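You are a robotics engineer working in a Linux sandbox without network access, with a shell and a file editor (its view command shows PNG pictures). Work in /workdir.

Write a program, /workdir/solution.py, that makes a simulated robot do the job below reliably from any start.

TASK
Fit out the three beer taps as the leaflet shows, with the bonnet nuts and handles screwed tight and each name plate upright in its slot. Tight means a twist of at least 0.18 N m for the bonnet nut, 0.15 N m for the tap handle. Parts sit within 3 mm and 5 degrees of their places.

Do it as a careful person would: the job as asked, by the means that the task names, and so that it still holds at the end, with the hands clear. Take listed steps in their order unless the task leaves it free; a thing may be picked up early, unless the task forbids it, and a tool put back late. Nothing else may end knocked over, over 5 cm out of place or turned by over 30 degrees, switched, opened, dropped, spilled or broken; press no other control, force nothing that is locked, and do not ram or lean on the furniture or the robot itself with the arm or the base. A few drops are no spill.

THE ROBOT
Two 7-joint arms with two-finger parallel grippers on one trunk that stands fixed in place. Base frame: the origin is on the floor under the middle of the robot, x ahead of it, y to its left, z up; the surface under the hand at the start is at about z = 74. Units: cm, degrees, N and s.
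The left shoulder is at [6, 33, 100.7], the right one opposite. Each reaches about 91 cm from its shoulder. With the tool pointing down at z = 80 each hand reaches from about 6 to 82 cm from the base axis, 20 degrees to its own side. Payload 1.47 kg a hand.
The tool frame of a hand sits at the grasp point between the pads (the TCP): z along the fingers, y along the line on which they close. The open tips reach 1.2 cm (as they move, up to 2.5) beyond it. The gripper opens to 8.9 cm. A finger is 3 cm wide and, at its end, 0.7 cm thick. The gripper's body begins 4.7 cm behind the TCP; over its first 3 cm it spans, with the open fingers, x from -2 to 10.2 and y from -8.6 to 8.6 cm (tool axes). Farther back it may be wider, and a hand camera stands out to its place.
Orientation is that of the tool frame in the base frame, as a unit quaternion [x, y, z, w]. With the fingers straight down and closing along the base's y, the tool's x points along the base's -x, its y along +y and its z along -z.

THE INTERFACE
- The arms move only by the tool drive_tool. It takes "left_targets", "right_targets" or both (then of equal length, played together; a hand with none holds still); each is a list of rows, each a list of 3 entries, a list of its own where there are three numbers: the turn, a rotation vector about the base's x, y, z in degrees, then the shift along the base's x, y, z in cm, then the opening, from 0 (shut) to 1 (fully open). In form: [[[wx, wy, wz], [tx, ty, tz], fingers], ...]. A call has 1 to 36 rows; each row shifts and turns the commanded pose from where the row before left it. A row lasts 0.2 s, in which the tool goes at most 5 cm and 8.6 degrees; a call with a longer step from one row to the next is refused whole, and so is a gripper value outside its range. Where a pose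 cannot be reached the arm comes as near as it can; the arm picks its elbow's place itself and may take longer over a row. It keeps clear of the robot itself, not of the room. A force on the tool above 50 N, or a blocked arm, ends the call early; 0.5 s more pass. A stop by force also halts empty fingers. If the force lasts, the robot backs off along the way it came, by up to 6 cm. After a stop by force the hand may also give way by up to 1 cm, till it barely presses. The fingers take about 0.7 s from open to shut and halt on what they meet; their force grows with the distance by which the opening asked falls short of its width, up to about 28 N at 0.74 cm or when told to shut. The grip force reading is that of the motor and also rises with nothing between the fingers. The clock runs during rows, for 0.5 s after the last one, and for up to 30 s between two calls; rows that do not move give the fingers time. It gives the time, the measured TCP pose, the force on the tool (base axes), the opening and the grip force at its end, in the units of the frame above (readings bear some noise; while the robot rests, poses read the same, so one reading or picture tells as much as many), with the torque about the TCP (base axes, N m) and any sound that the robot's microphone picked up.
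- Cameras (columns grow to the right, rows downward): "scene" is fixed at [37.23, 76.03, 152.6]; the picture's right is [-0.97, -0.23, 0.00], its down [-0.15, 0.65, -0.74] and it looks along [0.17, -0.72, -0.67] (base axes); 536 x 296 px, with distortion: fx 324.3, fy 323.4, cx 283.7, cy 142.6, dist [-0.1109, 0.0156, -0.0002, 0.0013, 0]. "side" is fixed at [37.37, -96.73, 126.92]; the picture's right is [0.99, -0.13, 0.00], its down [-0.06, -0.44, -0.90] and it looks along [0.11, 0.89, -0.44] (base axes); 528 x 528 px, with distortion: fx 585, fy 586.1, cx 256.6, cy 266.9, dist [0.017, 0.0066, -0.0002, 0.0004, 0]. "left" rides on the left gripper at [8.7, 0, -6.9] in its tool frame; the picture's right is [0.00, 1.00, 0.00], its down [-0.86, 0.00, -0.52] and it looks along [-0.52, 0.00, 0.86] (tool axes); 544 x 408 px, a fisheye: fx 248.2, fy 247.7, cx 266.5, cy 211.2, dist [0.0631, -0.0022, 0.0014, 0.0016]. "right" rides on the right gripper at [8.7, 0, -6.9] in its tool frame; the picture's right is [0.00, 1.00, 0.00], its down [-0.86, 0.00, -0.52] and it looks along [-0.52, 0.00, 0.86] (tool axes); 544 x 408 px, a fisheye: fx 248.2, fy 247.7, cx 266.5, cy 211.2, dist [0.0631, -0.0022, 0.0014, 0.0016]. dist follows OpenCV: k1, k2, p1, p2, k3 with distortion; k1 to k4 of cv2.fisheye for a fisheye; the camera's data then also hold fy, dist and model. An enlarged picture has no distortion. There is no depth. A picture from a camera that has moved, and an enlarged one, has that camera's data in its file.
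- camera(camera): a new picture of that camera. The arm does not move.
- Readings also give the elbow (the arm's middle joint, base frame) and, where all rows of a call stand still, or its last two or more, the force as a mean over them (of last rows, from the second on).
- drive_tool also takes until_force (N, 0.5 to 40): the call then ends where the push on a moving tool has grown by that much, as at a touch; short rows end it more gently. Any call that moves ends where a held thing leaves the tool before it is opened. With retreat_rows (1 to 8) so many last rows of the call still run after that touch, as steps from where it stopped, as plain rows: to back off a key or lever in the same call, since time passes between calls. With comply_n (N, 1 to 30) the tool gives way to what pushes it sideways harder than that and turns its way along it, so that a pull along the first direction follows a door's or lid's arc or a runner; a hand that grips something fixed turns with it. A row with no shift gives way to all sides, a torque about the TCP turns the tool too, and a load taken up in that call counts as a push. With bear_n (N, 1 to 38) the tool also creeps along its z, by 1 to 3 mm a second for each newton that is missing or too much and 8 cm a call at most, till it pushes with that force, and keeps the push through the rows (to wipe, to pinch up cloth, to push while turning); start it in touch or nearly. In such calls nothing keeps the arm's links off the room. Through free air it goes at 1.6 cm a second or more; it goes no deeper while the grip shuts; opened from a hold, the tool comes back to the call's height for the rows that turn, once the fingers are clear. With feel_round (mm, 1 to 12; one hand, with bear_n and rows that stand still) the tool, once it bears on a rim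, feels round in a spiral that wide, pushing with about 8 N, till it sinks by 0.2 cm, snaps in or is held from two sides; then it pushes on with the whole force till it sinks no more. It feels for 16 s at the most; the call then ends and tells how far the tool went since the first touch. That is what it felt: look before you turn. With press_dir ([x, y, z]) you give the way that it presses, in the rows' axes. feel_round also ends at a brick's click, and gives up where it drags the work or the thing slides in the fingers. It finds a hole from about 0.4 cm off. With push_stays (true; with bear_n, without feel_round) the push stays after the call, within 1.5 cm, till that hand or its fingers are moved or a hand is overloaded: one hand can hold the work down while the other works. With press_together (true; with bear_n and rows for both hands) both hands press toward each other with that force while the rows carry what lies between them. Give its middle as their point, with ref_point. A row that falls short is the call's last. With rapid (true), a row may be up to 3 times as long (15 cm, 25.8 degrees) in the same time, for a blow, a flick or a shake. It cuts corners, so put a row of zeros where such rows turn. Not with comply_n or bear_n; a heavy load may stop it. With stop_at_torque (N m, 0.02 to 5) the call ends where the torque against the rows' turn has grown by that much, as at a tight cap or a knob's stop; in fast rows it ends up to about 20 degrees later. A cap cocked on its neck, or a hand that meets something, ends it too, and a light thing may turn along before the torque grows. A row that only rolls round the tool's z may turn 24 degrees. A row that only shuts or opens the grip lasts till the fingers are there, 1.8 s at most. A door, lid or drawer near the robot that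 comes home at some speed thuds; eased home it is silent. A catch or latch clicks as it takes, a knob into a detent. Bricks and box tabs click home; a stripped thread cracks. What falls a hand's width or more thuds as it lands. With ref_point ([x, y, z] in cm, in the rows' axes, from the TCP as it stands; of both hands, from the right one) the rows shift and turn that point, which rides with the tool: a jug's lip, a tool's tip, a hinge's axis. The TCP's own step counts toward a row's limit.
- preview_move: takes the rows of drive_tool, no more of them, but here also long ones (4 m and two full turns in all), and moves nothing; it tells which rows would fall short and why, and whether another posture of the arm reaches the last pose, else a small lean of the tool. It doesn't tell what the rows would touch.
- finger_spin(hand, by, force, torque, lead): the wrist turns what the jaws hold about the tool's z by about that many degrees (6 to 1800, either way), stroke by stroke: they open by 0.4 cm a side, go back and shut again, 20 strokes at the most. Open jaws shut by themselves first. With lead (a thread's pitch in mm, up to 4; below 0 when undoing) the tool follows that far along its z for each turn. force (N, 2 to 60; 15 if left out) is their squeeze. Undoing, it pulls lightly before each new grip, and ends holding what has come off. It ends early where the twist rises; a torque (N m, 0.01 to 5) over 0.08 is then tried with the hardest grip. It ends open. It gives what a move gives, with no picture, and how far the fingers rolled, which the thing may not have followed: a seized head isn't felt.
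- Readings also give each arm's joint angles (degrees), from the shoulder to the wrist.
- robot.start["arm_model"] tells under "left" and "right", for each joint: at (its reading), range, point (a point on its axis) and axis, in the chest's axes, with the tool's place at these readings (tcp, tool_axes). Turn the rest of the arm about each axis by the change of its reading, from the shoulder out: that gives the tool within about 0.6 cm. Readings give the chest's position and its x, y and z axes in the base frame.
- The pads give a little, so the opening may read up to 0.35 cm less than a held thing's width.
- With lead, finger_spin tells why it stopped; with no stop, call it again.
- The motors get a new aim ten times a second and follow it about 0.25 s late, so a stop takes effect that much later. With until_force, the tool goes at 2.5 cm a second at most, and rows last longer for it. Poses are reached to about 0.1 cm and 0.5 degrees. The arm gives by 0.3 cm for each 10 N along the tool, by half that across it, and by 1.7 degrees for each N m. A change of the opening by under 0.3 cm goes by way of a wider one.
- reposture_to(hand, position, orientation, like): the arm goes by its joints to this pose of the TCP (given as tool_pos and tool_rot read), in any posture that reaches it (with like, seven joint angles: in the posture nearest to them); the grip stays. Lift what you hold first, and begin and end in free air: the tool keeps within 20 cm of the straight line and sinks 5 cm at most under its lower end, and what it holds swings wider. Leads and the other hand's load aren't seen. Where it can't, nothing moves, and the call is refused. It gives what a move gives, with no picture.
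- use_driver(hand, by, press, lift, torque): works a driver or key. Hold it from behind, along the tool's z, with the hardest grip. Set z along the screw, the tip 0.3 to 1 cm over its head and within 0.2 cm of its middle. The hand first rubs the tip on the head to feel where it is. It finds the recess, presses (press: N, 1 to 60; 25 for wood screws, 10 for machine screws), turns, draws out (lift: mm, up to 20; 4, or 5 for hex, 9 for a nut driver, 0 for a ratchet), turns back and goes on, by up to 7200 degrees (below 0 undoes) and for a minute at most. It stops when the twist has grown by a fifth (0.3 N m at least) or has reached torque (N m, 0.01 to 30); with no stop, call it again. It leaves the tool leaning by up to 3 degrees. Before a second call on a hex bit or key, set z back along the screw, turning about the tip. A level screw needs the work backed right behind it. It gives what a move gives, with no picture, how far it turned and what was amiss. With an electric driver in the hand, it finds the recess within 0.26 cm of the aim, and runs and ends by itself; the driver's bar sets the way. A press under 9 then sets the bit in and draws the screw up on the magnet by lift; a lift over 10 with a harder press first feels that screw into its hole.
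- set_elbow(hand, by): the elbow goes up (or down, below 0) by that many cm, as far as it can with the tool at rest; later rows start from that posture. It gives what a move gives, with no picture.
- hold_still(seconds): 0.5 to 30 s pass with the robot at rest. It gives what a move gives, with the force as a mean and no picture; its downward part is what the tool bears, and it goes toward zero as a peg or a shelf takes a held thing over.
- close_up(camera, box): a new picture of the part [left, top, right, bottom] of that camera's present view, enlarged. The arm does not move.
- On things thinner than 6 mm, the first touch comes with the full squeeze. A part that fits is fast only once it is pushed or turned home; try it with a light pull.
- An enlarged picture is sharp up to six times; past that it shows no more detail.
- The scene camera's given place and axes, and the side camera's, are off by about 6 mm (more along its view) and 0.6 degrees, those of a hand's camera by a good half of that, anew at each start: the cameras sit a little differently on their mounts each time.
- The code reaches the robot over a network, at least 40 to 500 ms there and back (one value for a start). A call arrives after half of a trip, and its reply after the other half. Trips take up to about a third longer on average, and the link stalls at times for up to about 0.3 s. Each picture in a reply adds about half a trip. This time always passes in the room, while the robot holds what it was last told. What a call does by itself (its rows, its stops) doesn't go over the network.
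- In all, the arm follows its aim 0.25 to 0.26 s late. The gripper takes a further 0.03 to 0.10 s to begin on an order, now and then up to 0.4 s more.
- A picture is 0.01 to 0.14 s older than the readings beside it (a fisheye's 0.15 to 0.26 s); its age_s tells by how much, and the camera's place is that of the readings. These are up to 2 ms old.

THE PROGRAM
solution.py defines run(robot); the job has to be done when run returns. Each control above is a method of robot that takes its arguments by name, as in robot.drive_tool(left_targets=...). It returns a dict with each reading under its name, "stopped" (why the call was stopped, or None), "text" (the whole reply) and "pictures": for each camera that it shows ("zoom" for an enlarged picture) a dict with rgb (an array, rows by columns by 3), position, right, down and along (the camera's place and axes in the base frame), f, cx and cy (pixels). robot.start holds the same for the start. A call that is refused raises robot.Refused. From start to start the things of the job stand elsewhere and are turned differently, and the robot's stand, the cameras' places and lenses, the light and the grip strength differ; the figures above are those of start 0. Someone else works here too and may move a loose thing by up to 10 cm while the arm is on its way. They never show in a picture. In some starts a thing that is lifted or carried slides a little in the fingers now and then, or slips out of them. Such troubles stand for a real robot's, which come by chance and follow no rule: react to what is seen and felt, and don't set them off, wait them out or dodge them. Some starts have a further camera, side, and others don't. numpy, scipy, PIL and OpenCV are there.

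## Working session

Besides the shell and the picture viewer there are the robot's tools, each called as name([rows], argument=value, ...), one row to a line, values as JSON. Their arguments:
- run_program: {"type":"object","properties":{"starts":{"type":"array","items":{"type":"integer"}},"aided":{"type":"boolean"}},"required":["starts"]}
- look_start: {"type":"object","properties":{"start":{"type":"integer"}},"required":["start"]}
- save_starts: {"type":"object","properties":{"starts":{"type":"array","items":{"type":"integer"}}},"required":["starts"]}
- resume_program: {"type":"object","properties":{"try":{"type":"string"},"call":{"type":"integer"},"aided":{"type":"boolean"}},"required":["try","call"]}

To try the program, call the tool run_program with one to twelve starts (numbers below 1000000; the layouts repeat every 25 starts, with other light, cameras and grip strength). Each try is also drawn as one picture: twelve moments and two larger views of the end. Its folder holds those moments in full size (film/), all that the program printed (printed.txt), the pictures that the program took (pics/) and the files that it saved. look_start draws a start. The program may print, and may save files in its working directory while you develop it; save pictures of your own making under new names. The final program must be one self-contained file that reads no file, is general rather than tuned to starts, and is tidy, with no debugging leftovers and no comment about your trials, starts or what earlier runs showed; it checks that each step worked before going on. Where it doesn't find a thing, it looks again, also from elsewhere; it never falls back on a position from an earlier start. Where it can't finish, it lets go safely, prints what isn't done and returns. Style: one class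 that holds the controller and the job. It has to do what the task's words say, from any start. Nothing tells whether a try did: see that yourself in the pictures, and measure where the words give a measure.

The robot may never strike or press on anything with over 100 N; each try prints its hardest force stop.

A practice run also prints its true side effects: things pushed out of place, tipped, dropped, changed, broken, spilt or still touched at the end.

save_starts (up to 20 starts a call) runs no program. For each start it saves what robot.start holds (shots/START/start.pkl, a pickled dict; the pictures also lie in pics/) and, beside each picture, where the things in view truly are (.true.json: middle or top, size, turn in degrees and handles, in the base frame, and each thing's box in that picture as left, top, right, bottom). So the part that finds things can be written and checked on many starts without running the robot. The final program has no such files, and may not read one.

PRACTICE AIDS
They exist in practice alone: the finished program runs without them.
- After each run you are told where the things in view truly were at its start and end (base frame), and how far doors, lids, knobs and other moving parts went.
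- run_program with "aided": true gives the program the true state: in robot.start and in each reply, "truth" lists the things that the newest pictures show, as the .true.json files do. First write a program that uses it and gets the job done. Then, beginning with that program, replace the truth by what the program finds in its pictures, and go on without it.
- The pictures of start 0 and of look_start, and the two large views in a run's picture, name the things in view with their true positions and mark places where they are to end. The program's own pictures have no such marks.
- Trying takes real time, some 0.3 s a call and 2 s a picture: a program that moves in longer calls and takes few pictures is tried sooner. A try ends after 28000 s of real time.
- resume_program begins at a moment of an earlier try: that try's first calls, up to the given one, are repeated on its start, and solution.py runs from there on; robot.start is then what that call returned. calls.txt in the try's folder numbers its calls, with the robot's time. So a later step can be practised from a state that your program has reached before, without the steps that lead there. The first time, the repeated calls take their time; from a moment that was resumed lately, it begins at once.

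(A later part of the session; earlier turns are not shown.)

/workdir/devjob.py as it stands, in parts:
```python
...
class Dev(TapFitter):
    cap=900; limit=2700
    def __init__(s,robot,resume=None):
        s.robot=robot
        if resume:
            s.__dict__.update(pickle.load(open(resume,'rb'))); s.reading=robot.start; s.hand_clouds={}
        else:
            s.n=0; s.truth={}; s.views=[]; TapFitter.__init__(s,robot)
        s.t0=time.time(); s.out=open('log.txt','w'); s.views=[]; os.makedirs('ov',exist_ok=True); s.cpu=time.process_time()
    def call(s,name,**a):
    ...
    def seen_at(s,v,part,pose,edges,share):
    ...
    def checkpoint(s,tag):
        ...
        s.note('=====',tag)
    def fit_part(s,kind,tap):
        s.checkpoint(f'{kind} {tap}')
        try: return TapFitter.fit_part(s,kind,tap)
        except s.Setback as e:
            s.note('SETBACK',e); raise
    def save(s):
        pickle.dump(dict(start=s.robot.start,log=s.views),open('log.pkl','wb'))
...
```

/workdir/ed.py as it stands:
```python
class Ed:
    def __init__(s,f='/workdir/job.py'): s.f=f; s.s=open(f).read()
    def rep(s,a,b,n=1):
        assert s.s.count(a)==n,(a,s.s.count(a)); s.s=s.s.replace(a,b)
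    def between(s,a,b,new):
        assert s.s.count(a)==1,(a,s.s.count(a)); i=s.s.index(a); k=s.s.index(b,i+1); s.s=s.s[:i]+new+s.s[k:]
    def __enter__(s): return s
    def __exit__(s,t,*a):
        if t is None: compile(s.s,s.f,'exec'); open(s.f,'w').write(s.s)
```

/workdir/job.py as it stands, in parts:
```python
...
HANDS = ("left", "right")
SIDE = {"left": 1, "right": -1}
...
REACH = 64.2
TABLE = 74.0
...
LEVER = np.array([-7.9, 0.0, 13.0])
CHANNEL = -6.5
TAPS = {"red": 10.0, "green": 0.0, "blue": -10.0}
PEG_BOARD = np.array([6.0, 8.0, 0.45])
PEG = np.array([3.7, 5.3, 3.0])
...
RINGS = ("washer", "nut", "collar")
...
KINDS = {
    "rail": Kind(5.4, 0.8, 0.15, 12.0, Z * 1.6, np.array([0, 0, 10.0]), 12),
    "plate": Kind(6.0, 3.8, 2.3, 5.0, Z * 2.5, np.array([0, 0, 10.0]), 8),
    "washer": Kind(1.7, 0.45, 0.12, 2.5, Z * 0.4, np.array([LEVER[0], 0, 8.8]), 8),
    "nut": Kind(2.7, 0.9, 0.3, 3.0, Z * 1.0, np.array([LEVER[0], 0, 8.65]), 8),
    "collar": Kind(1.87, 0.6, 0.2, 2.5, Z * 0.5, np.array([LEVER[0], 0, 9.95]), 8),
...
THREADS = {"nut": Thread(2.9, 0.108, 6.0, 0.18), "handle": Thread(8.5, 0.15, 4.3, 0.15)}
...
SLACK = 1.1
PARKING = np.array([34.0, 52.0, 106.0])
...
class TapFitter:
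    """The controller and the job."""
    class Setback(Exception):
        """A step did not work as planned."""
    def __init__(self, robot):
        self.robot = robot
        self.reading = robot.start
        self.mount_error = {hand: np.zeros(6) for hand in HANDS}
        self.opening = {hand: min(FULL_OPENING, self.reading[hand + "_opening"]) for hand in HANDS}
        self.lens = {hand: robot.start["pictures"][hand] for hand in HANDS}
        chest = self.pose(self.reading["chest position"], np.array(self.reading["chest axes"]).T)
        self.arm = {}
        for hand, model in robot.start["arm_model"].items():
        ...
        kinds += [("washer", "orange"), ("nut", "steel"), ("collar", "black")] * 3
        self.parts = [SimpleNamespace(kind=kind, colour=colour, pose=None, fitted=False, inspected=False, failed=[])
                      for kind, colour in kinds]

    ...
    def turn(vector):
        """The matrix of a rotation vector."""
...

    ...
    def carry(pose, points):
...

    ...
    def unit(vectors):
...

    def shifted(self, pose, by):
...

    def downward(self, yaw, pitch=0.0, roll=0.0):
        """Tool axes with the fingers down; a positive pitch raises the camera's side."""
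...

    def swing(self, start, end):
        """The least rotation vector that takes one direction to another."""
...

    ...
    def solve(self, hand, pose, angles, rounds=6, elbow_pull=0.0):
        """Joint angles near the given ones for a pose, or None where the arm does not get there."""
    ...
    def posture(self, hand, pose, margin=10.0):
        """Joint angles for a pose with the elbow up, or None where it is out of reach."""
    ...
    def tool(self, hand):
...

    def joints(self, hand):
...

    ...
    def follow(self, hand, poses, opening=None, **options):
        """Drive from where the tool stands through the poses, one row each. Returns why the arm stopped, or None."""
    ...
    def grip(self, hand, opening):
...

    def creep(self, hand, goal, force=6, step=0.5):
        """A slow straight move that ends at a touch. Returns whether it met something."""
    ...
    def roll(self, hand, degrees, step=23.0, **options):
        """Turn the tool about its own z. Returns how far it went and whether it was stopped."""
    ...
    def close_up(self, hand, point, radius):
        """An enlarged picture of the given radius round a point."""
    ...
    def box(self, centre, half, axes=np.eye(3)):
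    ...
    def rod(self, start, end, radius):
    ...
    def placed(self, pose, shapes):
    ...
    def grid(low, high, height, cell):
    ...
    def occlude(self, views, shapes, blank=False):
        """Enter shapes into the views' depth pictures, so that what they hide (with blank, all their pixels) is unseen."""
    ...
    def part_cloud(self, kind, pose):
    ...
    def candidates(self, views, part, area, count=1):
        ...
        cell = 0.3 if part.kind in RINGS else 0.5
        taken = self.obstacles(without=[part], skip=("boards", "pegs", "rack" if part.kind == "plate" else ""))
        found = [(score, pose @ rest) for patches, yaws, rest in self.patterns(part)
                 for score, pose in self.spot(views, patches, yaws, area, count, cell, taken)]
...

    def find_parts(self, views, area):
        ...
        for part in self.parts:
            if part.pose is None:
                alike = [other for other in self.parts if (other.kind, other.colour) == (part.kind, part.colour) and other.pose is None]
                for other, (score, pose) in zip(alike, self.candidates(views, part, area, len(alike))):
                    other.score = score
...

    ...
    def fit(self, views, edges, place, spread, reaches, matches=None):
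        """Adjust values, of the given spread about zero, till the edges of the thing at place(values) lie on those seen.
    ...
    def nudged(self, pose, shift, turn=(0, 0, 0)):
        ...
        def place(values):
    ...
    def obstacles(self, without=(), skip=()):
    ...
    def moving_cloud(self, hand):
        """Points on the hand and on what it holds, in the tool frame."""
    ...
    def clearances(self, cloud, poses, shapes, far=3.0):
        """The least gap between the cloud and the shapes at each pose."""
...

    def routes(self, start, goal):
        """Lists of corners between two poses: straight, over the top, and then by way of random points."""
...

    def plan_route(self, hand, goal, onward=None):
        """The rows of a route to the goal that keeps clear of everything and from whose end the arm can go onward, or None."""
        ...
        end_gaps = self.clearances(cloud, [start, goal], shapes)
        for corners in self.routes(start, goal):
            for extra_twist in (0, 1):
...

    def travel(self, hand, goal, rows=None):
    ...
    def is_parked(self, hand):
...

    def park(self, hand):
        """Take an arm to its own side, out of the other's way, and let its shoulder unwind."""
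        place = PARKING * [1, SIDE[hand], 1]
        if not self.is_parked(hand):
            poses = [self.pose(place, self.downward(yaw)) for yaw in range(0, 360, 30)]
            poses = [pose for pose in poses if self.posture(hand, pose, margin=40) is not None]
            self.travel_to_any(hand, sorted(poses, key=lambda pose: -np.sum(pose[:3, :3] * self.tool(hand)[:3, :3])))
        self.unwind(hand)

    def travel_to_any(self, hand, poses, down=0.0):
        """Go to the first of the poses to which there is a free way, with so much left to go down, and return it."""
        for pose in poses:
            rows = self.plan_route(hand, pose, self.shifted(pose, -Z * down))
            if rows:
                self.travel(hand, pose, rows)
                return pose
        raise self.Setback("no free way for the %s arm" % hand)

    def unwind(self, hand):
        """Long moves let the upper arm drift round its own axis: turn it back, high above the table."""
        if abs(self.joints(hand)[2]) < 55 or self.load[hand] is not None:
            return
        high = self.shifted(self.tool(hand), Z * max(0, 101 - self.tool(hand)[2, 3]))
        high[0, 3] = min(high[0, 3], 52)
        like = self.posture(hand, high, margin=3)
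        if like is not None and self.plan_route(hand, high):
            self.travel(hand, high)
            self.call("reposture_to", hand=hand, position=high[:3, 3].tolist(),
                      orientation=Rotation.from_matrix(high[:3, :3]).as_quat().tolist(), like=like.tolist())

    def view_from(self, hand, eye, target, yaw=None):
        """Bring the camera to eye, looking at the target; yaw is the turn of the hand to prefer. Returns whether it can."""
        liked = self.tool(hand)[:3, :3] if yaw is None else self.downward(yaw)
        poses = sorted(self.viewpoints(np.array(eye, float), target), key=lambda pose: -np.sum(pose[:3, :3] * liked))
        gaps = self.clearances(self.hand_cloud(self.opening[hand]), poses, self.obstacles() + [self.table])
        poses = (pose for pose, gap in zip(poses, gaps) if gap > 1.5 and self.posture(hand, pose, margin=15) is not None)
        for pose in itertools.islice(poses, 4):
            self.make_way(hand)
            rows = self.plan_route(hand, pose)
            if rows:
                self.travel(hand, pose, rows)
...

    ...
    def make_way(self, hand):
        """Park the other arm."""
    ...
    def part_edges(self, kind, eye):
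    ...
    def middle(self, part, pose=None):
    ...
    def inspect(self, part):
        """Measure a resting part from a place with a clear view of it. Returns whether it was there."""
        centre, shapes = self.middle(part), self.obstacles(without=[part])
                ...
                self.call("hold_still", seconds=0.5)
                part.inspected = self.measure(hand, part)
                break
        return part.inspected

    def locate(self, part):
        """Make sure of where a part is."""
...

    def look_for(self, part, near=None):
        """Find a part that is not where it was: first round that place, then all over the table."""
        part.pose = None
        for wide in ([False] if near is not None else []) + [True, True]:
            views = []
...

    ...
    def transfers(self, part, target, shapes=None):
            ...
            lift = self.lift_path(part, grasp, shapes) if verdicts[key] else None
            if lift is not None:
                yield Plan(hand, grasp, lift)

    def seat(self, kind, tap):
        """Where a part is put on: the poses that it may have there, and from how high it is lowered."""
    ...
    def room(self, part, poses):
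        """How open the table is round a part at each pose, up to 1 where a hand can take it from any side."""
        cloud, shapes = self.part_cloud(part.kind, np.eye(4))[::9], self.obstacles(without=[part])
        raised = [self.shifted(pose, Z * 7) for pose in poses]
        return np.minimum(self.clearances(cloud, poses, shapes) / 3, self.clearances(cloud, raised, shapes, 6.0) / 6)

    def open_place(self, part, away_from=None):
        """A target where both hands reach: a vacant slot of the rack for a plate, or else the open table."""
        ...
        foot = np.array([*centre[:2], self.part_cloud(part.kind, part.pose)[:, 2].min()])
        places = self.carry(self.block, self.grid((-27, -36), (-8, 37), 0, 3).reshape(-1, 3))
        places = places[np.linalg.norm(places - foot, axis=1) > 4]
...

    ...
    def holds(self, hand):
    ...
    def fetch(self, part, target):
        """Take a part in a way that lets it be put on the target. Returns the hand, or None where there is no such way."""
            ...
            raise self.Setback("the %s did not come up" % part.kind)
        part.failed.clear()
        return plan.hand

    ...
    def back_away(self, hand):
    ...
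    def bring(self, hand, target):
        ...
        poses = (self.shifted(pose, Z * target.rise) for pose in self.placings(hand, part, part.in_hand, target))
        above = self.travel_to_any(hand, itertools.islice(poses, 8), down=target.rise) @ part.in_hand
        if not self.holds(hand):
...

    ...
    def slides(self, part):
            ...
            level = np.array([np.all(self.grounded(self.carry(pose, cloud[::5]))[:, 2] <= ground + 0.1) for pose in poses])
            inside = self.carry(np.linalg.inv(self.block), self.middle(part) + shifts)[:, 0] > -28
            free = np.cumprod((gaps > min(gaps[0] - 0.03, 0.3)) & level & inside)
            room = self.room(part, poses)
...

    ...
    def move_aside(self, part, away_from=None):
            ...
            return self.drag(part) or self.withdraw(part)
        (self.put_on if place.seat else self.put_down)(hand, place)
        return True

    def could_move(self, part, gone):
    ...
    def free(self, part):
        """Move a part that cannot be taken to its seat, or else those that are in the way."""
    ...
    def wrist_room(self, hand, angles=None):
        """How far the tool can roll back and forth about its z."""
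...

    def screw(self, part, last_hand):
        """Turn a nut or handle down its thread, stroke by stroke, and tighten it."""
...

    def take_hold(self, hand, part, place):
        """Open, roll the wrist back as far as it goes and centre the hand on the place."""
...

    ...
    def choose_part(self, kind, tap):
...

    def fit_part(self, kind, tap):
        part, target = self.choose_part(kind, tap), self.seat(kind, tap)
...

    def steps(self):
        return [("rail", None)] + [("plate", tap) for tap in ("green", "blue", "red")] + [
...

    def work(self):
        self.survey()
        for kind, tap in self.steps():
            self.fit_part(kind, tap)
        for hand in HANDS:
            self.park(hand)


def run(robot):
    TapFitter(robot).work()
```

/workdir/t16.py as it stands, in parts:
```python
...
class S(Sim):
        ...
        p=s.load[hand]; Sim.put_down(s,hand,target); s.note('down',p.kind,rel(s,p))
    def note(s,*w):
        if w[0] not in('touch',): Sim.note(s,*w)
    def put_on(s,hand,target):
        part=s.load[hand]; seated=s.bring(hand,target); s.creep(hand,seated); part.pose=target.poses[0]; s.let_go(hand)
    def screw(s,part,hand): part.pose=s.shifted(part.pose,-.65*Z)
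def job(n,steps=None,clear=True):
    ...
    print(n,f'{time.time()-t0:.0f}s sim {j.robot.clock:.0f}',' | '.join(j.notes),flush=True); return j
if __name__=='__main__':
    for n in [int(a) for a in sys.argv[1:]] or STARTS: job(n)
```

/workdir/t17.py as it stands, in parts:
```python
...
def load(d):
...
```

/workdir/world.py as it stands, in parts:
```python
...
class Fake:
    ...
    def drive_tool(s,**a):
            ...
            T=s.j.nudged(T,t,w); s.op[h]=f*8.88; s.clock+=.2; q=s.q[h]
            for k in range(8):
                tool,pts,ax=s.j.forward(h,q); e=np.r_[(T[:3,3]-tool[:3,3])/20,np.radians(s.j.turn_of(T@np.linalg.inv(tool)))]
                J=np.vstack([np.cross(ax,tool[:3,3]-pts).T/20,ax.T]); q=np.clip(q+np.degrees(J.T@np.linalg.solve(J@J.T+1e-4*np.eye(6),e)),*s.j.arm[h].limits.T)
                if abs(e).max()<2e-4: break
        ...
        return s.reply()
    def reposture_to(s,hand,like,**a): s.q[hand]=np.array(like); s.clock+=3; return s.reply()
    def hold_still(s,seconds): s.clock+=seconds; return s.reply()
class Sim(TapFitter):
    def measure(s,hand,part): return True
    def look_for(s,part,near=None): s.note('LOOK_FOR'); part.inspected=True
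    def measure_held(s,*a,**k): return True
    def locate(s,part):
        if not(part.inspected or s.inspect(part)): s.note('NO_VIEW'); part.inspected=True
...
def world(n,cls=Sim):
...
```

```bash
cd /workdir; python - <<'EOF'
from ed import Ed
with Ed() as e:
    e.rep('''        cloud, shapes = self.part_cloud(part.kind, np.eye(4))[::9], self.obstacles(without=[part])
        raised''','''        cloud = self.part_cloud(part.kind, np.eye(4))[::9]
        shapes = self.obstacles(without=[part]) + self.placed(self.block, [self.box([TABLE_EDGE - 10, 0, 0], [10, 80, 1])])
        raised''')
    e.rep('''            inside = self.carry(np.linalg.inv(self.block), self.middle(part) + shifts)[:, 0] > -28
''','')
    e.rep("& level & inside)","& level)")
    e.rep("CHANNEL = -6.5\n","CHANNEL = -6.5\nTABLE_EDGE = -31.0\n")
    e.rep("self.grid((-27, -36), (-8, 37), 0, 3)","self.grid((-26, -36), (-7, 37), 0, 3)")
    e.rep("pose=None, fitted=False, inspected=False, failed=[])","pose=None, inspected=False, not_at=[], failed=[],\n                                      fitted=False, turned=0.0)")
    e.rep('''        """Measure a resting part from a place with a clear view of it. Returns whether it was there."""''','''        """Measure a resting part from a place with a clear view of it. Returns False where it is seen not to be there."""''')
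    e.rep('''                part.inspected = self.measure(hand, part)
                break
        return part.inspected
''','''                return self.measure(hand, part)
        return True
''')
    e.between('''    def locate(self, part):''','''    def look_for(''','''    def locate(self, part, near=None):
        """Make sure of where a part is."""
        for _ in range(4):
            if part.pose is not None:
                if part.inspected or self.inspect(part):
                    part.inspected = True
                    return
                near = self.middle(part)
                part.not_at.append(self.rod(near - 2 * Z, near + 2 * Z, 0.2))
            self.look_for(part, near)
        raise self.Setback("a %s is not to be found" % part.kind)

''')
    e.rep('''        part.pose = None
        for wide in''','''        part.pose, part.inspected, part.failed = None, False, []
        for wide in''')
    e.rep('''        taken = self.obstacles(without=[part], skip=("boards", "pegs", "rack" if part.kind == "plate" else ""))
''','''        taken = part.not_at + self.obstacles(without=[part], skip=("boards", "pegs", "rack" if part.kind == "plate" else ""))
''')
    e.rep('''            if part.pose is None:
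                self.look_for(part)
            plan =''','''            if part.pose is None:
                self.locate(part)
            plan =''')
    e.rep('''        part.failed.clear()
''','''        part.failed, part.not_at = [], []
''')
    e.between('''    def screw(self, part, last_hand):''','''    def take_hold(''','''    def screw(self, part):
        """Turn a nut or handle down its thread, stroke by stroke, and tighten it."""
        kind, thread = KINDS[part.kind], THREADS[part.kind]
        top = part.pose[:3, 3] + Z * thread.grip
        hand = self.come_over(top, kind.width + SLACK)
        seated = False
        for _ in range(12):
            self.take_hold(hand, part, top - Z * thread.pitch * min(part.turned / 360, thread.turns))
            if seated or part.turned > 360 * thread.turns - 200:
                break
            self.follow(hand, [self.shifted(self.tool(hand), -0.15 * Z)], kind.width - 0.4)
            if self.reading[hand + "_opening"] < kind.width - 0.33:
                self.note("loose", self.reading[hand + "_opening"])
            went, seated = self.roll(hand, min(self.wrist_room(hand)[1], 360 * thread.turns - 120 - part.turned), stop_at_torque=0.12)
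            part.turned += went
            self.note("stroke", round(part.turned), seated)
        tight = False
        for _ in range(3):
            if not tight:
                reply = self.call("finger_spin", hand=hand, by=360, force=15, torque=thread.tight + 0.1, lead=10 * thread.pitch)
                self.note("spin", reply["stopped"], reply["fingers rolled"], reply["strokes"])
                self.opening[hand] = reply[hand + "_opening"]
                tight = "torque asked" in (reply["stopped"] or "")
        self.back_away(hand)
        if not tight:
            raise self.Setback("the %s does not get tight" % part.kind)
        part.pose = self.shifted(part.pose, -Z * thread.pitch * thread.turns)
        self.confirm(hand, part)

    def come_over(self, place, opening):
        """Bring a hand that reaches a place from straight above to just over it, and return that hand."""
        for hand in sorted(HANDS, key=self.is_parked):
            if self.posture(hand, self.pose(place + [1, -SIDE[hand], 4], self.downward(180))) is not None:
                self.make_way(hand)
                self.opening[hand] = opening
                poses = [self.pose(place + Z * 4, self.downward(yaw)) for yaw in range(0, 360, 20)]
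                poses = sorted(poses, key=lambda pose: -np.sum(pose[:3, :3] * self.tool(hand)[:3, :3]))
                self.travel_to_any(hand, (pose for pose in poses if self.posture(hand, pose, margin=15) is not None), down=4)
                return hand
        raise self.Setback("no hand reaches a tap from above")

    def confirm(self, hand, part):
        """Check in an enlarged picture that a part is where it was put."""
        view = self.close_up(hand, self.middle(part), KINDS[part.kind].view)
        self.occlude([view], self.obstacles(without=[part], skip=("leaflet", "boards")))

        def edges(eye):
            return self.part_edges(part.kind, eye)

        pose, share = self.fit([view], edges, lambda values: self.nudged(part.pose, values[:3], values[3:]),
                               [0.1, 0.1, 0.3, 1, 1, 0.3], (0.3, 0.2, 0.12, 0.08))
        self.seen_at(view, part, pose, edges, share)

''')
    e.between('''    def fit_part(self, kind, tap):''','''    def steps(self):''','''    def fit_part(self, part, tap):
        """Put a part on its seat and, if it has a thread, screw it tight."""
        target = self.seat(part.kind, tap)
        for _ in range(4):
            if not part.fitted:
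                hand = self.fetch(part, target)
                if hand is None:
                    self.note("free", part.kind, self.middle(part) - self.block[:3, 3])
                    self.free(part)
                    continue
                self.put_on(hand, target)
                self.confirm(hand, part)
                part.fitted = True
            if part.kind in THREADS:
                self.screw(part)
            return
        raise self.Setback("there is no way to take the %s" % part.kind)

    def recover(self):
        """After a setback, get the hands empty and clear."""
        for hand, part in self.load.items():
            if self.holds(hand):
                self.creep(hand, self.shifted(self.tool(hand), Z * 4), force=12, step=1.0)
            if self.holds(hand):
                try:
                    self.set_aside(hand, self.open_place(part))
                except self.Setback:
                    self.lower(hand)
            if self.load[hand] is not None:
                self.load[hand], part.pose, near = None, None, self.tool(hand)[:3, 3]
                self.back_away(hand)
                self.locate(part, near)

    def lower(self, hand):
        """Bring what a hand still holds straight down until it rests on something, and open the fingers."""
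        if self.holds(hand):
            self.creep(hand, self.shifted(self.tool(hand), Z * (TABLE - self.tool(hand)[2, 3])), force=3)
            self.grip(hand, self.load[hand].width + SLACK)

    def attempt(self, step, *arguments, tries=5):
        """Do a step, and do it again after a setback. Returns None, or what went wrong last."""
        for _ in range(tries):
            try:
                self.recover()
                step(*arguments)
                return None
            except self.Setback as setback:
                trouble = str(setback)
                self.note("SETBACK", trouble)
        return trouble

''')
    e.rep('''        (self.put_on if place.seat else self.put_down)(hand, place)
        return True
''','''        self.set_aside(hand, place)
        return True

    def set_aside(self, hand, place):
        (self.put_on if place.seat else self.put_down)(hand, place)
''')
    e.between('''    def work(self):''','''def run(robot):''','''    def work(self):
        """Go through the leaflet's steps, leave the hands empty and clear, and print what is not done."""
        trouble = self.attempt(self.survey, tries=3)
        if trouble:
            print("Nothing is fitted: %s." % trouble)
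            return
        for part in self.parts:
            if part.pose is None:
                self.attempt(self.locate, part, tries=1)
        self.attempt(self.clear_the_way, True, tries=2)
        undone = {}
        for kind, tap in self.steps():
            needed = [("rail", None)] if kind == "plate" else [(other, tap) for other in RINGS]
            if any(step in undone for step in needed):
                trouble = "the part under it is missing"
            else:
                trouble = self.attempt(self.fit_part, self.choose_part(kind, tap), tap)
            if trouble:
                undone[kind, tap] = trouble
            if kind == "rail":
                self.attempt(self.clear_the_way, False, tries=2)
        for hand in HANDS:
            self.attempt(self.park, hand, tries=3)
        for (kind, tap), trouble in undone.items():
            print("Not done: the %s%s (%s)." % (kind, " of the %s tap" % tap if tap else "", trouble))


''')
with Ed('/workdir/devjob.py') as e:
    e.between("    def fit_part(s,kind,tap):","    def save(s):",'''    def attempt(s,step,*a,**k):
        if step.__name__ in('fit_part','clear_the_way'): s.checkpoint(f'{step.__name__} '+' '.join(str(getattr(x,'kind',x)) for x in a))
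        return TapFitter.attempt(s,step,*a,**k)
''')
    e.rep("cap=900; limit=2700","cap=1100; limit=3600")
with Ed('/workdir/world.py') as e:
    e.between("    def locate(s,part):","    def note(","    def confirm(s,*a): pass\n")
with Ed('/workdir/t16.py') as e:
    e.between("    def screw(s,part,hand)","if __name__",'''    def screw(s,part):
        top=part.pose[:3,3]+Z*THREADS[part.kind].grip; h=s.come_over(top,KINDS[part.kind].width+SLACK); part.pose=s.shifted(part.pose,-.65*Z)
    def survey(s):
        for h in HANDS: s.park(h)
def job(n,steps=None):
    j=world(n,S); t0=time.time(); st=j.steps(); j.steps=lambda:st[:steps]
    j.work()
    print(n,f'{time.time()-t0:.0f}s sim {j.robot.clock:.0f}',' | '.join(j.notes).replace('array',''),flush=True); return j
''')
EOF
(timeout 1500 python t16.py 0 1 2 3 4 5 6 7 8 9 10 11 > o1.txt 2>&1 &  timeout 1500 python t16.py 12 13 14 15 16 17 18 19 20 22 23 24 > o2.txt 2>&1; wait); cat o1.txt o2.txt | sed 's/  */ /g'
```

```text
Still running in the background as job /tmp/bash_jobs.1000/342e1745f465 (pid 5481).
```

```bash
cd /workdir; cat o1.txt o2.txt | sed 's/  */ /g' | cut -c1-900; ps aux | grep t16 | head -4
```

```text
0 48s sim 442 
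1 39s sim 471 free handle [ 4.15 21.5 1.3 ] | down handle [-14. 18.]
2 66s sim 561 free washer [-6.15 5.7 0.4 ] | drag True -> [-15.7 5.7]
3 93s sim 465 free collar [ 4.85 11.6 0.5 ] | down collar [-26. 6.] | SETBACK no free way for the right arm | down nut [-20. -6.]
4 52s sim 424 
Not done: the plate of the green tap (no free way for the left arm).
Not done: the plate of the blue tap (no free way for the left arm).
Not done: the plate of the red tap (no free way for the left arm).
Not done: the washer of the red tap (no free way for the left arm).
Not done: the washer of the green tap (no free way for the left arm).
Not done: the washer of the blue tap (no free way for the left arm).
Not done: the nut of the red tap (the part under it is missing).
Not done: the nut of the green tap (the part under it is missing).
Not done: the nut of the blue tap (the part under it is missing).
Not done: the collar of the red tap (the part under it is missing).
Not done: the collar of the green tap (the part under it is missing).
Not done: the collar of the blue tap (the part under it is missing).
Not done: the handle of the red tap (the part under it is missing).
Not done: the handle of the green tap (the part under it is missing).
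Not done: the handle of the blue tap (the part under it is missing).
5 664s sim 271 free handle [-15.85 13.4 4.7 ] | down handle [-26. 3.] | free washer [-6.05 -6. 0.4 ] | drag True -> [-16.6 -6. ] | free washer [-3.75 3.4 0.4 ] | drag False -> [-3.8 3.4] | withdraw False -> [-3.8 3.4] | blockers [('handle', ([-26., 3., 5.]))] | down handle [-26. -9.] | free washer [-3.75 3.4 0.4 ] | drag True -> [-16.3 6.8] | SETBACK no free way for the left arm | SETBACK no free way for the left arm | SETBACK no free way for the left arm | SETBACK no free way for the left arm | SETBACK no free way for the left arm | SETBACK no free way for the left arm | SETBACK no free way for the left arm | SETBACK no free way for the left arm | SETBACK no free way for the left arm | SETBACK no free way for the left arm | SETBACK no free way for the left arm | SETBACK no free way for the left arm | SETBACK no free way for the left arm | SETBACK no free way for the left arm | SETBACK n
Not done: the nut of the blue tap (a nut is not to be found).
Not done: the collar of the blue tap (the part under it is missing).
Not done: the handle of the blue tap (the part under it is missing).
6 52s sim 355 SETBACK no free way for the right arm | LOOK_FOR | LOOK_FOR | LOOK_FOR | LOOK_FOR | SETBACK a nut is not to be found | LOOK_FOR | LOOK_FOR | LOOK_FOR | LOOK_FOR | SETBACK a nut is not to be found | LOOK_FOR | LOOK_FOR | LOOK_FOR | LOOK_FOR | SETBACK a nut is not to be found | LOOK_FOR | LOOK_FOR | LOOK_FOR | LOOK_FOR | SETBACK a nut is not to be found
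7 50s sim 447 free handle [-8.95 6.6 4.7 ] | down handle [-26. 0.]
8 63s sim 530 free handle [-12.45 5.8 4.7 ] | down handle [-23. -12.]
9 63s sim 532 free handle [-7.25 18.2 4.7 ] | down handle [-23. 12.] | free handle [-5.45 -3.3 4.7 ] | down handle [-23. -12.] | free collar [-6.35 6.6 0.5 ] | drag True -> [-16.5 3.9]
12 58s sim 423 free rail [-18.15 4.9 0.8 ] | drag True -> [-18.2 8.4]
13 45s sim 430 
14 77s sim 494 free handle [-6.65 18.6 4.7 ] | down handle [-26. -15.] | free washer [-9.95 2. 0.4 ] | drag True -> [-17. 2.] | free plate [ 2.35 -37. 3.6 ]
15 65s sim 470 
16 58s sim 438 free collar [ 4.55 -3. 0.5 ] | down collar [-14. -18.]
agent     5485  0.0  0.0   7696  3216 ?        S    00:38   0:00 timeout 1500 python t16.py 0 1 2 3 4 5 6 7 8 9 10 11
agent     5486  0.0  0.0   7696  3224 ?        S    00:38   0:00 timeout 1500 python t16.py 12 13 14 15 16 17 18 19 20 22 23 24
```

```bash
cd /workdir; pkill -f t16.py; cat > t19.py <<'EOF'
from t16 import *
class Stop(Exception): pass
def first_failure(n):
    j=world(n,S); o=j.travel_to_any
    def tta(hand,poses,down=0.0):
        poses=list(poses)
        try: return o(hand,poses,down)
        except j.Setback:
            j.fail=(hand,poses,down); raise Stop
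    j.travel_to_any=tta
    try: j.work()
    except Stop:
        del j.travel_to_any
        pickle.dump((j.__dict__),open(f'fail{n}.pkl','wb')); return j
if __name__=='__main__':
  for n in sys.argv[1:]:
    j=first_failure(int(n))
    if j is None: print(n,'ok'); continue
    hand,poses,down=j.fail; T=j.tool(hand)
    print(n,j.notes[-2:],hand,j.load[hand] and j.load[hand].kind,'at',T[:3,3],T[:3,2],T[:3,0],'q',j.joints(hand).round(),len(poses),'goal',poses[0][:3,3],poses[0][:3,2],j.posture(hand,poses[0]))
    print(j.arm[hand].limits.T)
    for d in(Z,-T[:3,2]):
        q=j.joints(hand)
        for k in range(1,8):
            q=j.solve(hand,j.shifted(T,d*3*k),q)
            if q is None: print('none',k);break
            print(k,q.round(),j.clearances(j.moving_cloud(hand),[j.shifted(T,d*3*k)],j.obstacles()).round(1),end=' | ')
        print()
EOF
(timeout 280 python t19.py 5 17 > o1.txt 2>&1 &  timeout 280 python t19.py 6 3 10 > o2.txt 2>&1; wait); cat o1.txt o2.txt | sed 's/  */ /g'
```

```text
5 ['free washer [-3.75 3.4 0.4 ]', 'drag True -> [-16.3 6.8]'] left None at [48.49 14.17 80.47] [-0.15 -0.5 -0.85] [ 0.42 -0.81 0.4 ] q [ 2. 44. 5. 92. -147. -57. 97.] 9 goal [ 34. 52. 106.] [ 0. -0. -1.] [-34.19 -27.45 -0. 127.66 -0. 79.8 -94.19]
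[[-175. -116. -175. -3. -175. -95. -175.]
 [ 175. 118. 175. 181. 175. 178. 175.]]
1 [ 2. 41. 4. 91. -147. -60. 99.] [3.] | 2 [ 3. 38. 4. 90. -148. -63. 101.] [3.] | 3 [ 4. 35. 3. 89. -148. -66. 104.] [3.] | 4 [ 4. 33. 3. 87. -149. -69. 106.] [3.] | 5 [ 5. 32. 3. 84. -149. -73. 109.] [3.] | 6 [ 5. 31. 2. 80. -149. -77. 111.] [3.] | 7 [ 6. 30. 2. 76. -150. -81. 114.] [3.] | 
1 [ 1. 42. 4. 90. -147. -60. 97.] [3.] | 2 [ 0. 40. 3. 89. -148. -64. 98.] [3.] | 3 [ -1. 39. 2. 86. -149. -68. 99.] [3.] | 4 [ -2. 38. 2. 83. -150. -72. 100.] [3.] | 5 [ -3. 37. 1. 80. -150. -76. 100.] [3.] | 6 [ -4. 37. 0. 75. -151. -81. 101.] [3.] | 7 [ -5. 38. -0. 70. -151. -86. 102.] [3.] | 
17 [] left rail at [46.29 27.81 58.97] [-0.41 0.27 -0.87] [-0.04 0.95 0.31] q [-167. -116. 175. -3. 175. -95. -69.] 2 goal [59.65 5.98 88.68] [ 0. 0. -1.] [ 26.72 29.23 -0.01 90.66 -0. 60.1 116.72]
[[-175. -116. -175. -3. -175. -95. -175.]
 [ 175. 118. 175. 181. 175. 178. 175.]]
1 [-168. -117. 175. -10. 175. -101. -70.] [-2.5] | 2 [-168. -118. 175. -16. 175. -106. -71.] [-2.1] | 3 [-168. -117. 175. -20. 175. -110. -72.] [-1.2] | 4 [-169. -116. 174. -23. 174. -115. -73.] [-1.1] | 5 [-169. -114. 174. -25. 174. -118. -73.] [-0.9] | 6 [-169. -112. 174. -27. 174. -122. -74.] [-1.1] | 7 [-169. -110. 174. -28. 174. -125. -75.] [-1.2] | 
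1 [-167. -112. 175. 0. 175. -96. -69.] [-2.6] | 2 [-166. -106. 175. 5. 175. -97. -69.] [-2.6] | none 3

6 [] right nut at [ 79.3 -23.76 81.21] [ 0.07 0.25 -0.97] [-0.25 -0.93 -0.26] q [ -1. 68. 12. 39. 4. 69. 107.] 8 goal [51.65 -9.36 91.21] [ 0.07 0.25 -0.97] [ 23.03 5.93 0.63 122.4 17.02 43.42 117.09]
[[-175. -116. -175. -3. -175. -95. -175.]
 [ 175. 118. 175. 181. 175. 178. 175.]]
none 1

1 [ -2. 65. 12. 40. 4. 71. 107.] [3.] | none 2

3 ['free collar [ 4.85 11.6 0.5 ]', 'down collar [-26. 6.]'] right nut at [ 49. -18.4 80.91] [ 0. 0. -1.] [1. 0. 0.] q [ 126. -44. -103. 127. -55. 56. 57.] 8 goal [56.75 6. 90.91] [ 0. 0. -1.] [37.55 36.61 0. 75.15 0. 68.21 37.56]
[[-175. -116. -175. -3. -175. -95. -175.]
 [ 175. 118. 175. 181. 175. 178. 175.]]
1 [123. -43. -97. 127. -51. 59. 55.] [3.] | 2 [120. -41. -92. 125. -48. 63. 53.] [3.] | 3 [117. -40. -88. 124. -45. 66. 52.] [3.] | 4 [115. -39. -83. 121. -42. 70. 50.] [3.] | 5 [113. -39. -80. 118. -40. 74. 49.] [3.] | 6 [112. -38. -76. 115. -38. 78. 48.] [3.] | 7 [112. -37. -74. 111. -36. 82. 47.] [3.] | 
1 [123. -43. -97. 127. -51. 59. 55.] [3.] | 2 [120. -41. -92. 125. -48. 63. 53.] [3.] | 3 [117. -40. -88. 124. -45. 66. 52.] [3.] | 4 [115. -39. -83. 121. -42. 70. 50.] [3.] | 5 [113. -39. -80. 118. -40. 74. 49.] [3.] | 6 [112. -38. -76. 115. -38. 78. 48.] [3.] | 7 [112. -37. -74. 111. -36. 82. 47.] [3.] | 
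10 ['free handle [ 2.75 18.7 4.7 ]'] left handle at [77.96 15.26 88.44] [ 0.18 0.18 -0.97] [-0.68 -0.68 -0.26] q [ 12. 64. 19. 36. -32. 76. -109.] 8 goal [49.21 2.56 87.49] [ 0.18 0.18 -0.97] [ 41.45 16.32 -1.19 113.09 -18.96 50.9 -82.63]
[[-175. -116. -175. -3. -175. -95. -175.]
 [ 175. 118. 175. 181. 175. 178. 175.]]
none 1

none 1
```

```bash
cd /workdir; python - <<'EOF'
from ed import Ed
with Ed() as e:
    e.between('''    def routes(self, start, goal):''','''    def plan_route(''','''    def within_reach(self, hand, pose):
        """The pose, drawn level toward the shoulder as far as the arm's length makes that needful."""
        arm = self.arm[hand]
        out = self.carry(pose @ np.linalg.inv(arm.tool), arm.points[5]) - arm.points[1]
        excess = np.linalg.norm(out[:2]) - np.sqrt(max(0.0, (REACH - 0.6) ** 2 - out[2] ** 2))
        return self.shifted(pose, -max(0.0, excess) * self.unit(out * [1, 1, 0]))

    def routes(self, hand, start, goal):
        """Lists of corners between two poses: straight, over the top, and then by way of random points."""
        yield [goal]
        ends = np.array([start[:3, 3], goal[:3, 3]])
        for height in np.arange(ends[:, 2].max(), 116, 3.0):
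            yield [self.within_reach(hand, self.shifted(end, Z * (height - end[2, 3]))) for end in (start, goal)] + [goal]
        for attempt in range(40):
            tops = [self.shifted(end, Z * self.random.uniform(0, max(1, 101 - end[2, 3]))) for end in (start, goal)]
            via = ends[0] + self.random.uniform(0.1, 0.9) * (ends[1] - ends[0]) + self.random.uniform([-14, -8, 0], [3, 8, 0])
            via[2] = self.random.uniform(92, 106)
            yield [self.within_reach(hand, pose) for pose in (tops[0], self.pose(via, tops[attempt % 2][:3, :3]), tops[1])] + [goal]

''')
    e.rep("self.routes(start, goal)","self.routes(hand, start, goal)")
    e.between('''    def park(self, hand):''','''    def view_from(''','''    def park(self, hand):
        """Take an arm to its own side, out of the other's way."""
        self.unwind(hand)
        if not self.is_parked(hand):
            poses = [self.pose(PARKING * [1, SIDE[hand], 1], self.downward(yaw)) for yaw in range(0, 360, 30)]
            poses = [pose for pose in poses if self.posture(hand, pose, margin=40) is not None]
            self.travel_to_any(hand, sorted(poses, key=lambda pose: -np.sum(pose[:3, :3] * self.tool(hand)[:3, :3])))

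    def travel_to_any(self, hand, poses, down=0.0):
        """Go to the first of the poses to which there is a free way, with so much left to go down, and return it."""
        poses, again = itertools.tee(itertools.islice(poses, 5))
        for choice in (poses, again):
            for pose in choice:
                rows = self.plan_route(hand, pose, self.shifted(pose, -Z * down))
                if rows:
                    self.travel(hand, pose, rows)
                    return pose
            if choice is poses:
                self.reposture(hand)
        raise self.Setback("no free way for the %s arm" % hand)

    def unwind(self, hand):
        """Long moves let the upper arm drift round its own axis, or the wrist flip over: undo that."""
        angles = self.joints(hand)
        if abs(angles[2]) > 60 or angles[5] < -10:
            self.reposture(hand)

    def reposture(self, hand):
        """High above the table, bring the arm into its plain posture with the elbow up."""
        tool = self.tool(hand)
        for height, most in itertools.product((108, 104, 101), (46, 56)):
            high = self.within_reach(hand, self.pose([min(tool[0, 3], most), tool[1, 3], max(tool[2, 3], height)], tool[:3, :3]))
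            rows = self.plan_route(hand, high)
            if rows:
                self.travel(hand, high, rows)
                break
        else:
            return
        axes = high[:3, :3] if self.load[hand] is not None else self.turn(self.swing(high[:3, 2], -Z)) @ high[:3, :3]
        for yaw in (0, 45, -45, 90, -90):
            goal = self.within_reach(hand, self.pose(high[:3, 3], self.turn(Z * yaw) @ axes))
            like = self.posture(hand, goal, margin=20)
            if like is not None:
                self.call("reposture_to", hand=hand, position=goal[:3, 3].tolist(),
                          orientation=Rotation.from_matrix(goal[:3, :3]).as_quat().tolist(), like=like.tolist())
                return

''')
    e.rep("itertools.islice(poses, 8), down","poses, down")
    e.rep('''            if lift is not None:
                yield Plan''','''            if lift is not None and self.posture(hand, self.shifted(grasp, lift)) is not None:
                yield Plan''')
with Ed('/workdir/world.py') as e:
    e.rep("np.linalg.solve(J@J.T+1e-4*np.eye(6),e))","np.linalg.solve(J@J.T+2e-3*np.eye(6),e))")
    e.rep("for k in range(8):","for k in range(12):")
    e.rep("def reposture_to(s,hand,like,**a): s.q[hand]=np.array(like); s.clock+=3; return s.reply()","def reposture_to(s,hand,like,**a): s.q[hand]=np.array(like); s.clock+=5; s.j.notes.append('R'); return s.reply()")
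with Ed('/workdir/t16.py') as e:
    e.rep("    j.work()\n","""    nt=j.note; cnt=[0]
    def note(*w):
        nt(*w); cnt[0]+=w[0]=='SETBACK'
        if cnt[0]>2: raise KeyError
    j.note=note
    try: j.work()
    except KeyError: pass
""")
EOF
(timeout 570 python t16.py 5 3 10 18 20 > o1.txt 2>&1 &  timeout 570 python t16.py 6 17 19 22 23 24 > o2.txt 2>&1; wait); cat o1.txt o2.txt | sed 's/  */ /g'
```

```text
5 95s sim 572 free handle [-15.85 13.4 4.7 ] | R | down handle [-26. 3.] | free washer [-6.05 -6. 0.4 ] | drag True -> [-16.5 -6. ] | free washer [-3.75 3.4 0.4 ] | drag False -> [-3.8 3.4] | withdraw False -> [-3.8 3.4] | blockers [('handle', ([-26., 3., 5.]))] | down handle [-26. -9.] | free washer [-3.75 3.4 0.4 ] | drag True -> [-16.3 6.8] | R | R
3 79s sim 464 free collar [ 4.85 11.6 0.5 ] | drag True -> [ 8.7 15.5] | R
10 165s sim 632 free handle [ 2.75 18.7 4.7 ] | down handle [-26. 6.] | free rail [-6.65 5.9 0.8 ] | drag False -> [-6.7 5.9] | withdraw False -> [-6.7 5.9] | blockers [('collar', ([-19., 16., 0.]))] | R | down collar [-26. 15.] | free rail [-6.65 5.9 0.8 ] | drag False -> [-6.7 5.9] | withdraw False -> [-6.7 5.9] | blockers [('nut', ([-17., -2., 1.]))] | down nut [-26. -30.] | free rail [-6.65 5.9 0.8 ] | drag False -> [-6.7 5.9] | withdraw True -> [-18.7 1.8] | free handle [-6.75 29.8 2.1 ] | down handle [-23. 30.] | R | R | SETBACK no hand reaches a tap from above | SETBACK no hand reaches a tap from above | SETBACK no hand reaches a tap from above
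18 145s sim 663 free collar [ 5.35 16.3 0.5 ] | drag True -> [ 6.6 21.1] | free rail [-6.35 4.7 0.8 ] | drag False -> [-6.4 4.7] | withdraw False -> [-6.4 4.7] | blockers [('washer', ([-13., 16., 0.])), ('handle', ([-1., 29., 6.])), ('washer', ([-16., 11., 0.])), ('handle', ([-13., 39., 5.]))] | R | down washer [-26. 15.] | down handle [-26. 21.] | down washer [-26. 3.] | down handle [-26. -33.] | free rail [-6.35 4.7 0.8 ] | drag False -> [-6.4 4.7] | R | withdraw True -> [-18.1 28. ] | R | R
20 73s sim 479 free nut [-7.15 -4.4 1. ] | R | R | drag True -> [-16.6 -4.4] | R | R
6 36s sim 408 R
17 71s sim 481 free handle [-9.95 19.1 4.7 ] | R | down handle [-23. 12.] | free washer [-5.25 6.4 0.4 ] | drag True -> [-16.8 3.3]
19 186s sim 390 free collar [ 4.25 -4. 0.5 ] | drag False -> [ 4.2 -4. ] | withdraw False -> [ 4.2 -4. ] | blockers [] | free collar [ 4.25 -4. 0.5 ] | drag False -> [ 4.2 -4. ] | withdraw False -> [ 4.2 -4. ] | blockers [] | free collar [ 4.25 -4. 0.5 ] | drag False -> [ 4.2 -4. ] | withdraw False -> [ 4.2 -4. ] | blockers [] | free washer [-7.45 2.6 0.4 ] | R | drag True -> [-16.1 4.9] | free collar [ 4.25 -4. 0.5 ] | drag False -> [ 4.2 -4. ] | withdraw False -> [ 4.2 -4. ] | SETBACK there is no way to take the collar | free collar [ 4.25 -4. 0.5 ] | drag False -> [ 4.2 -4. ] | withdraw False -> [ 4.2 -4. ] | SETBACK there is no way to take the collar | free collar [ 4.25 -4. 0.5 ] | drag False -> [ 4.2 -4. ] | withdraw False -> [ 4.2 -4. ] | SETBACK there is no way to take the collar
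22 53s sim 444 free collar [-8.45 6.7 0.5 ] | R | drag True -> [-16.2 4.6] | R
23 68s sim 535 free nut [ 5.15 -5.2 1. ] | down nut [-14. -18.] | R | free handle [-8.75 17.3 4.7 ] | down handle [-23. -15.] | free handle [-7.25 7.5 4.7 ] | down handle [-26. -3.]
24 105s sim 475 free handle [-12.15 -4.4 4.7 ] | down handle [-26. 0.] | R | SETBACK no free way for the left arm | down nut [-20. -9.] | R
```

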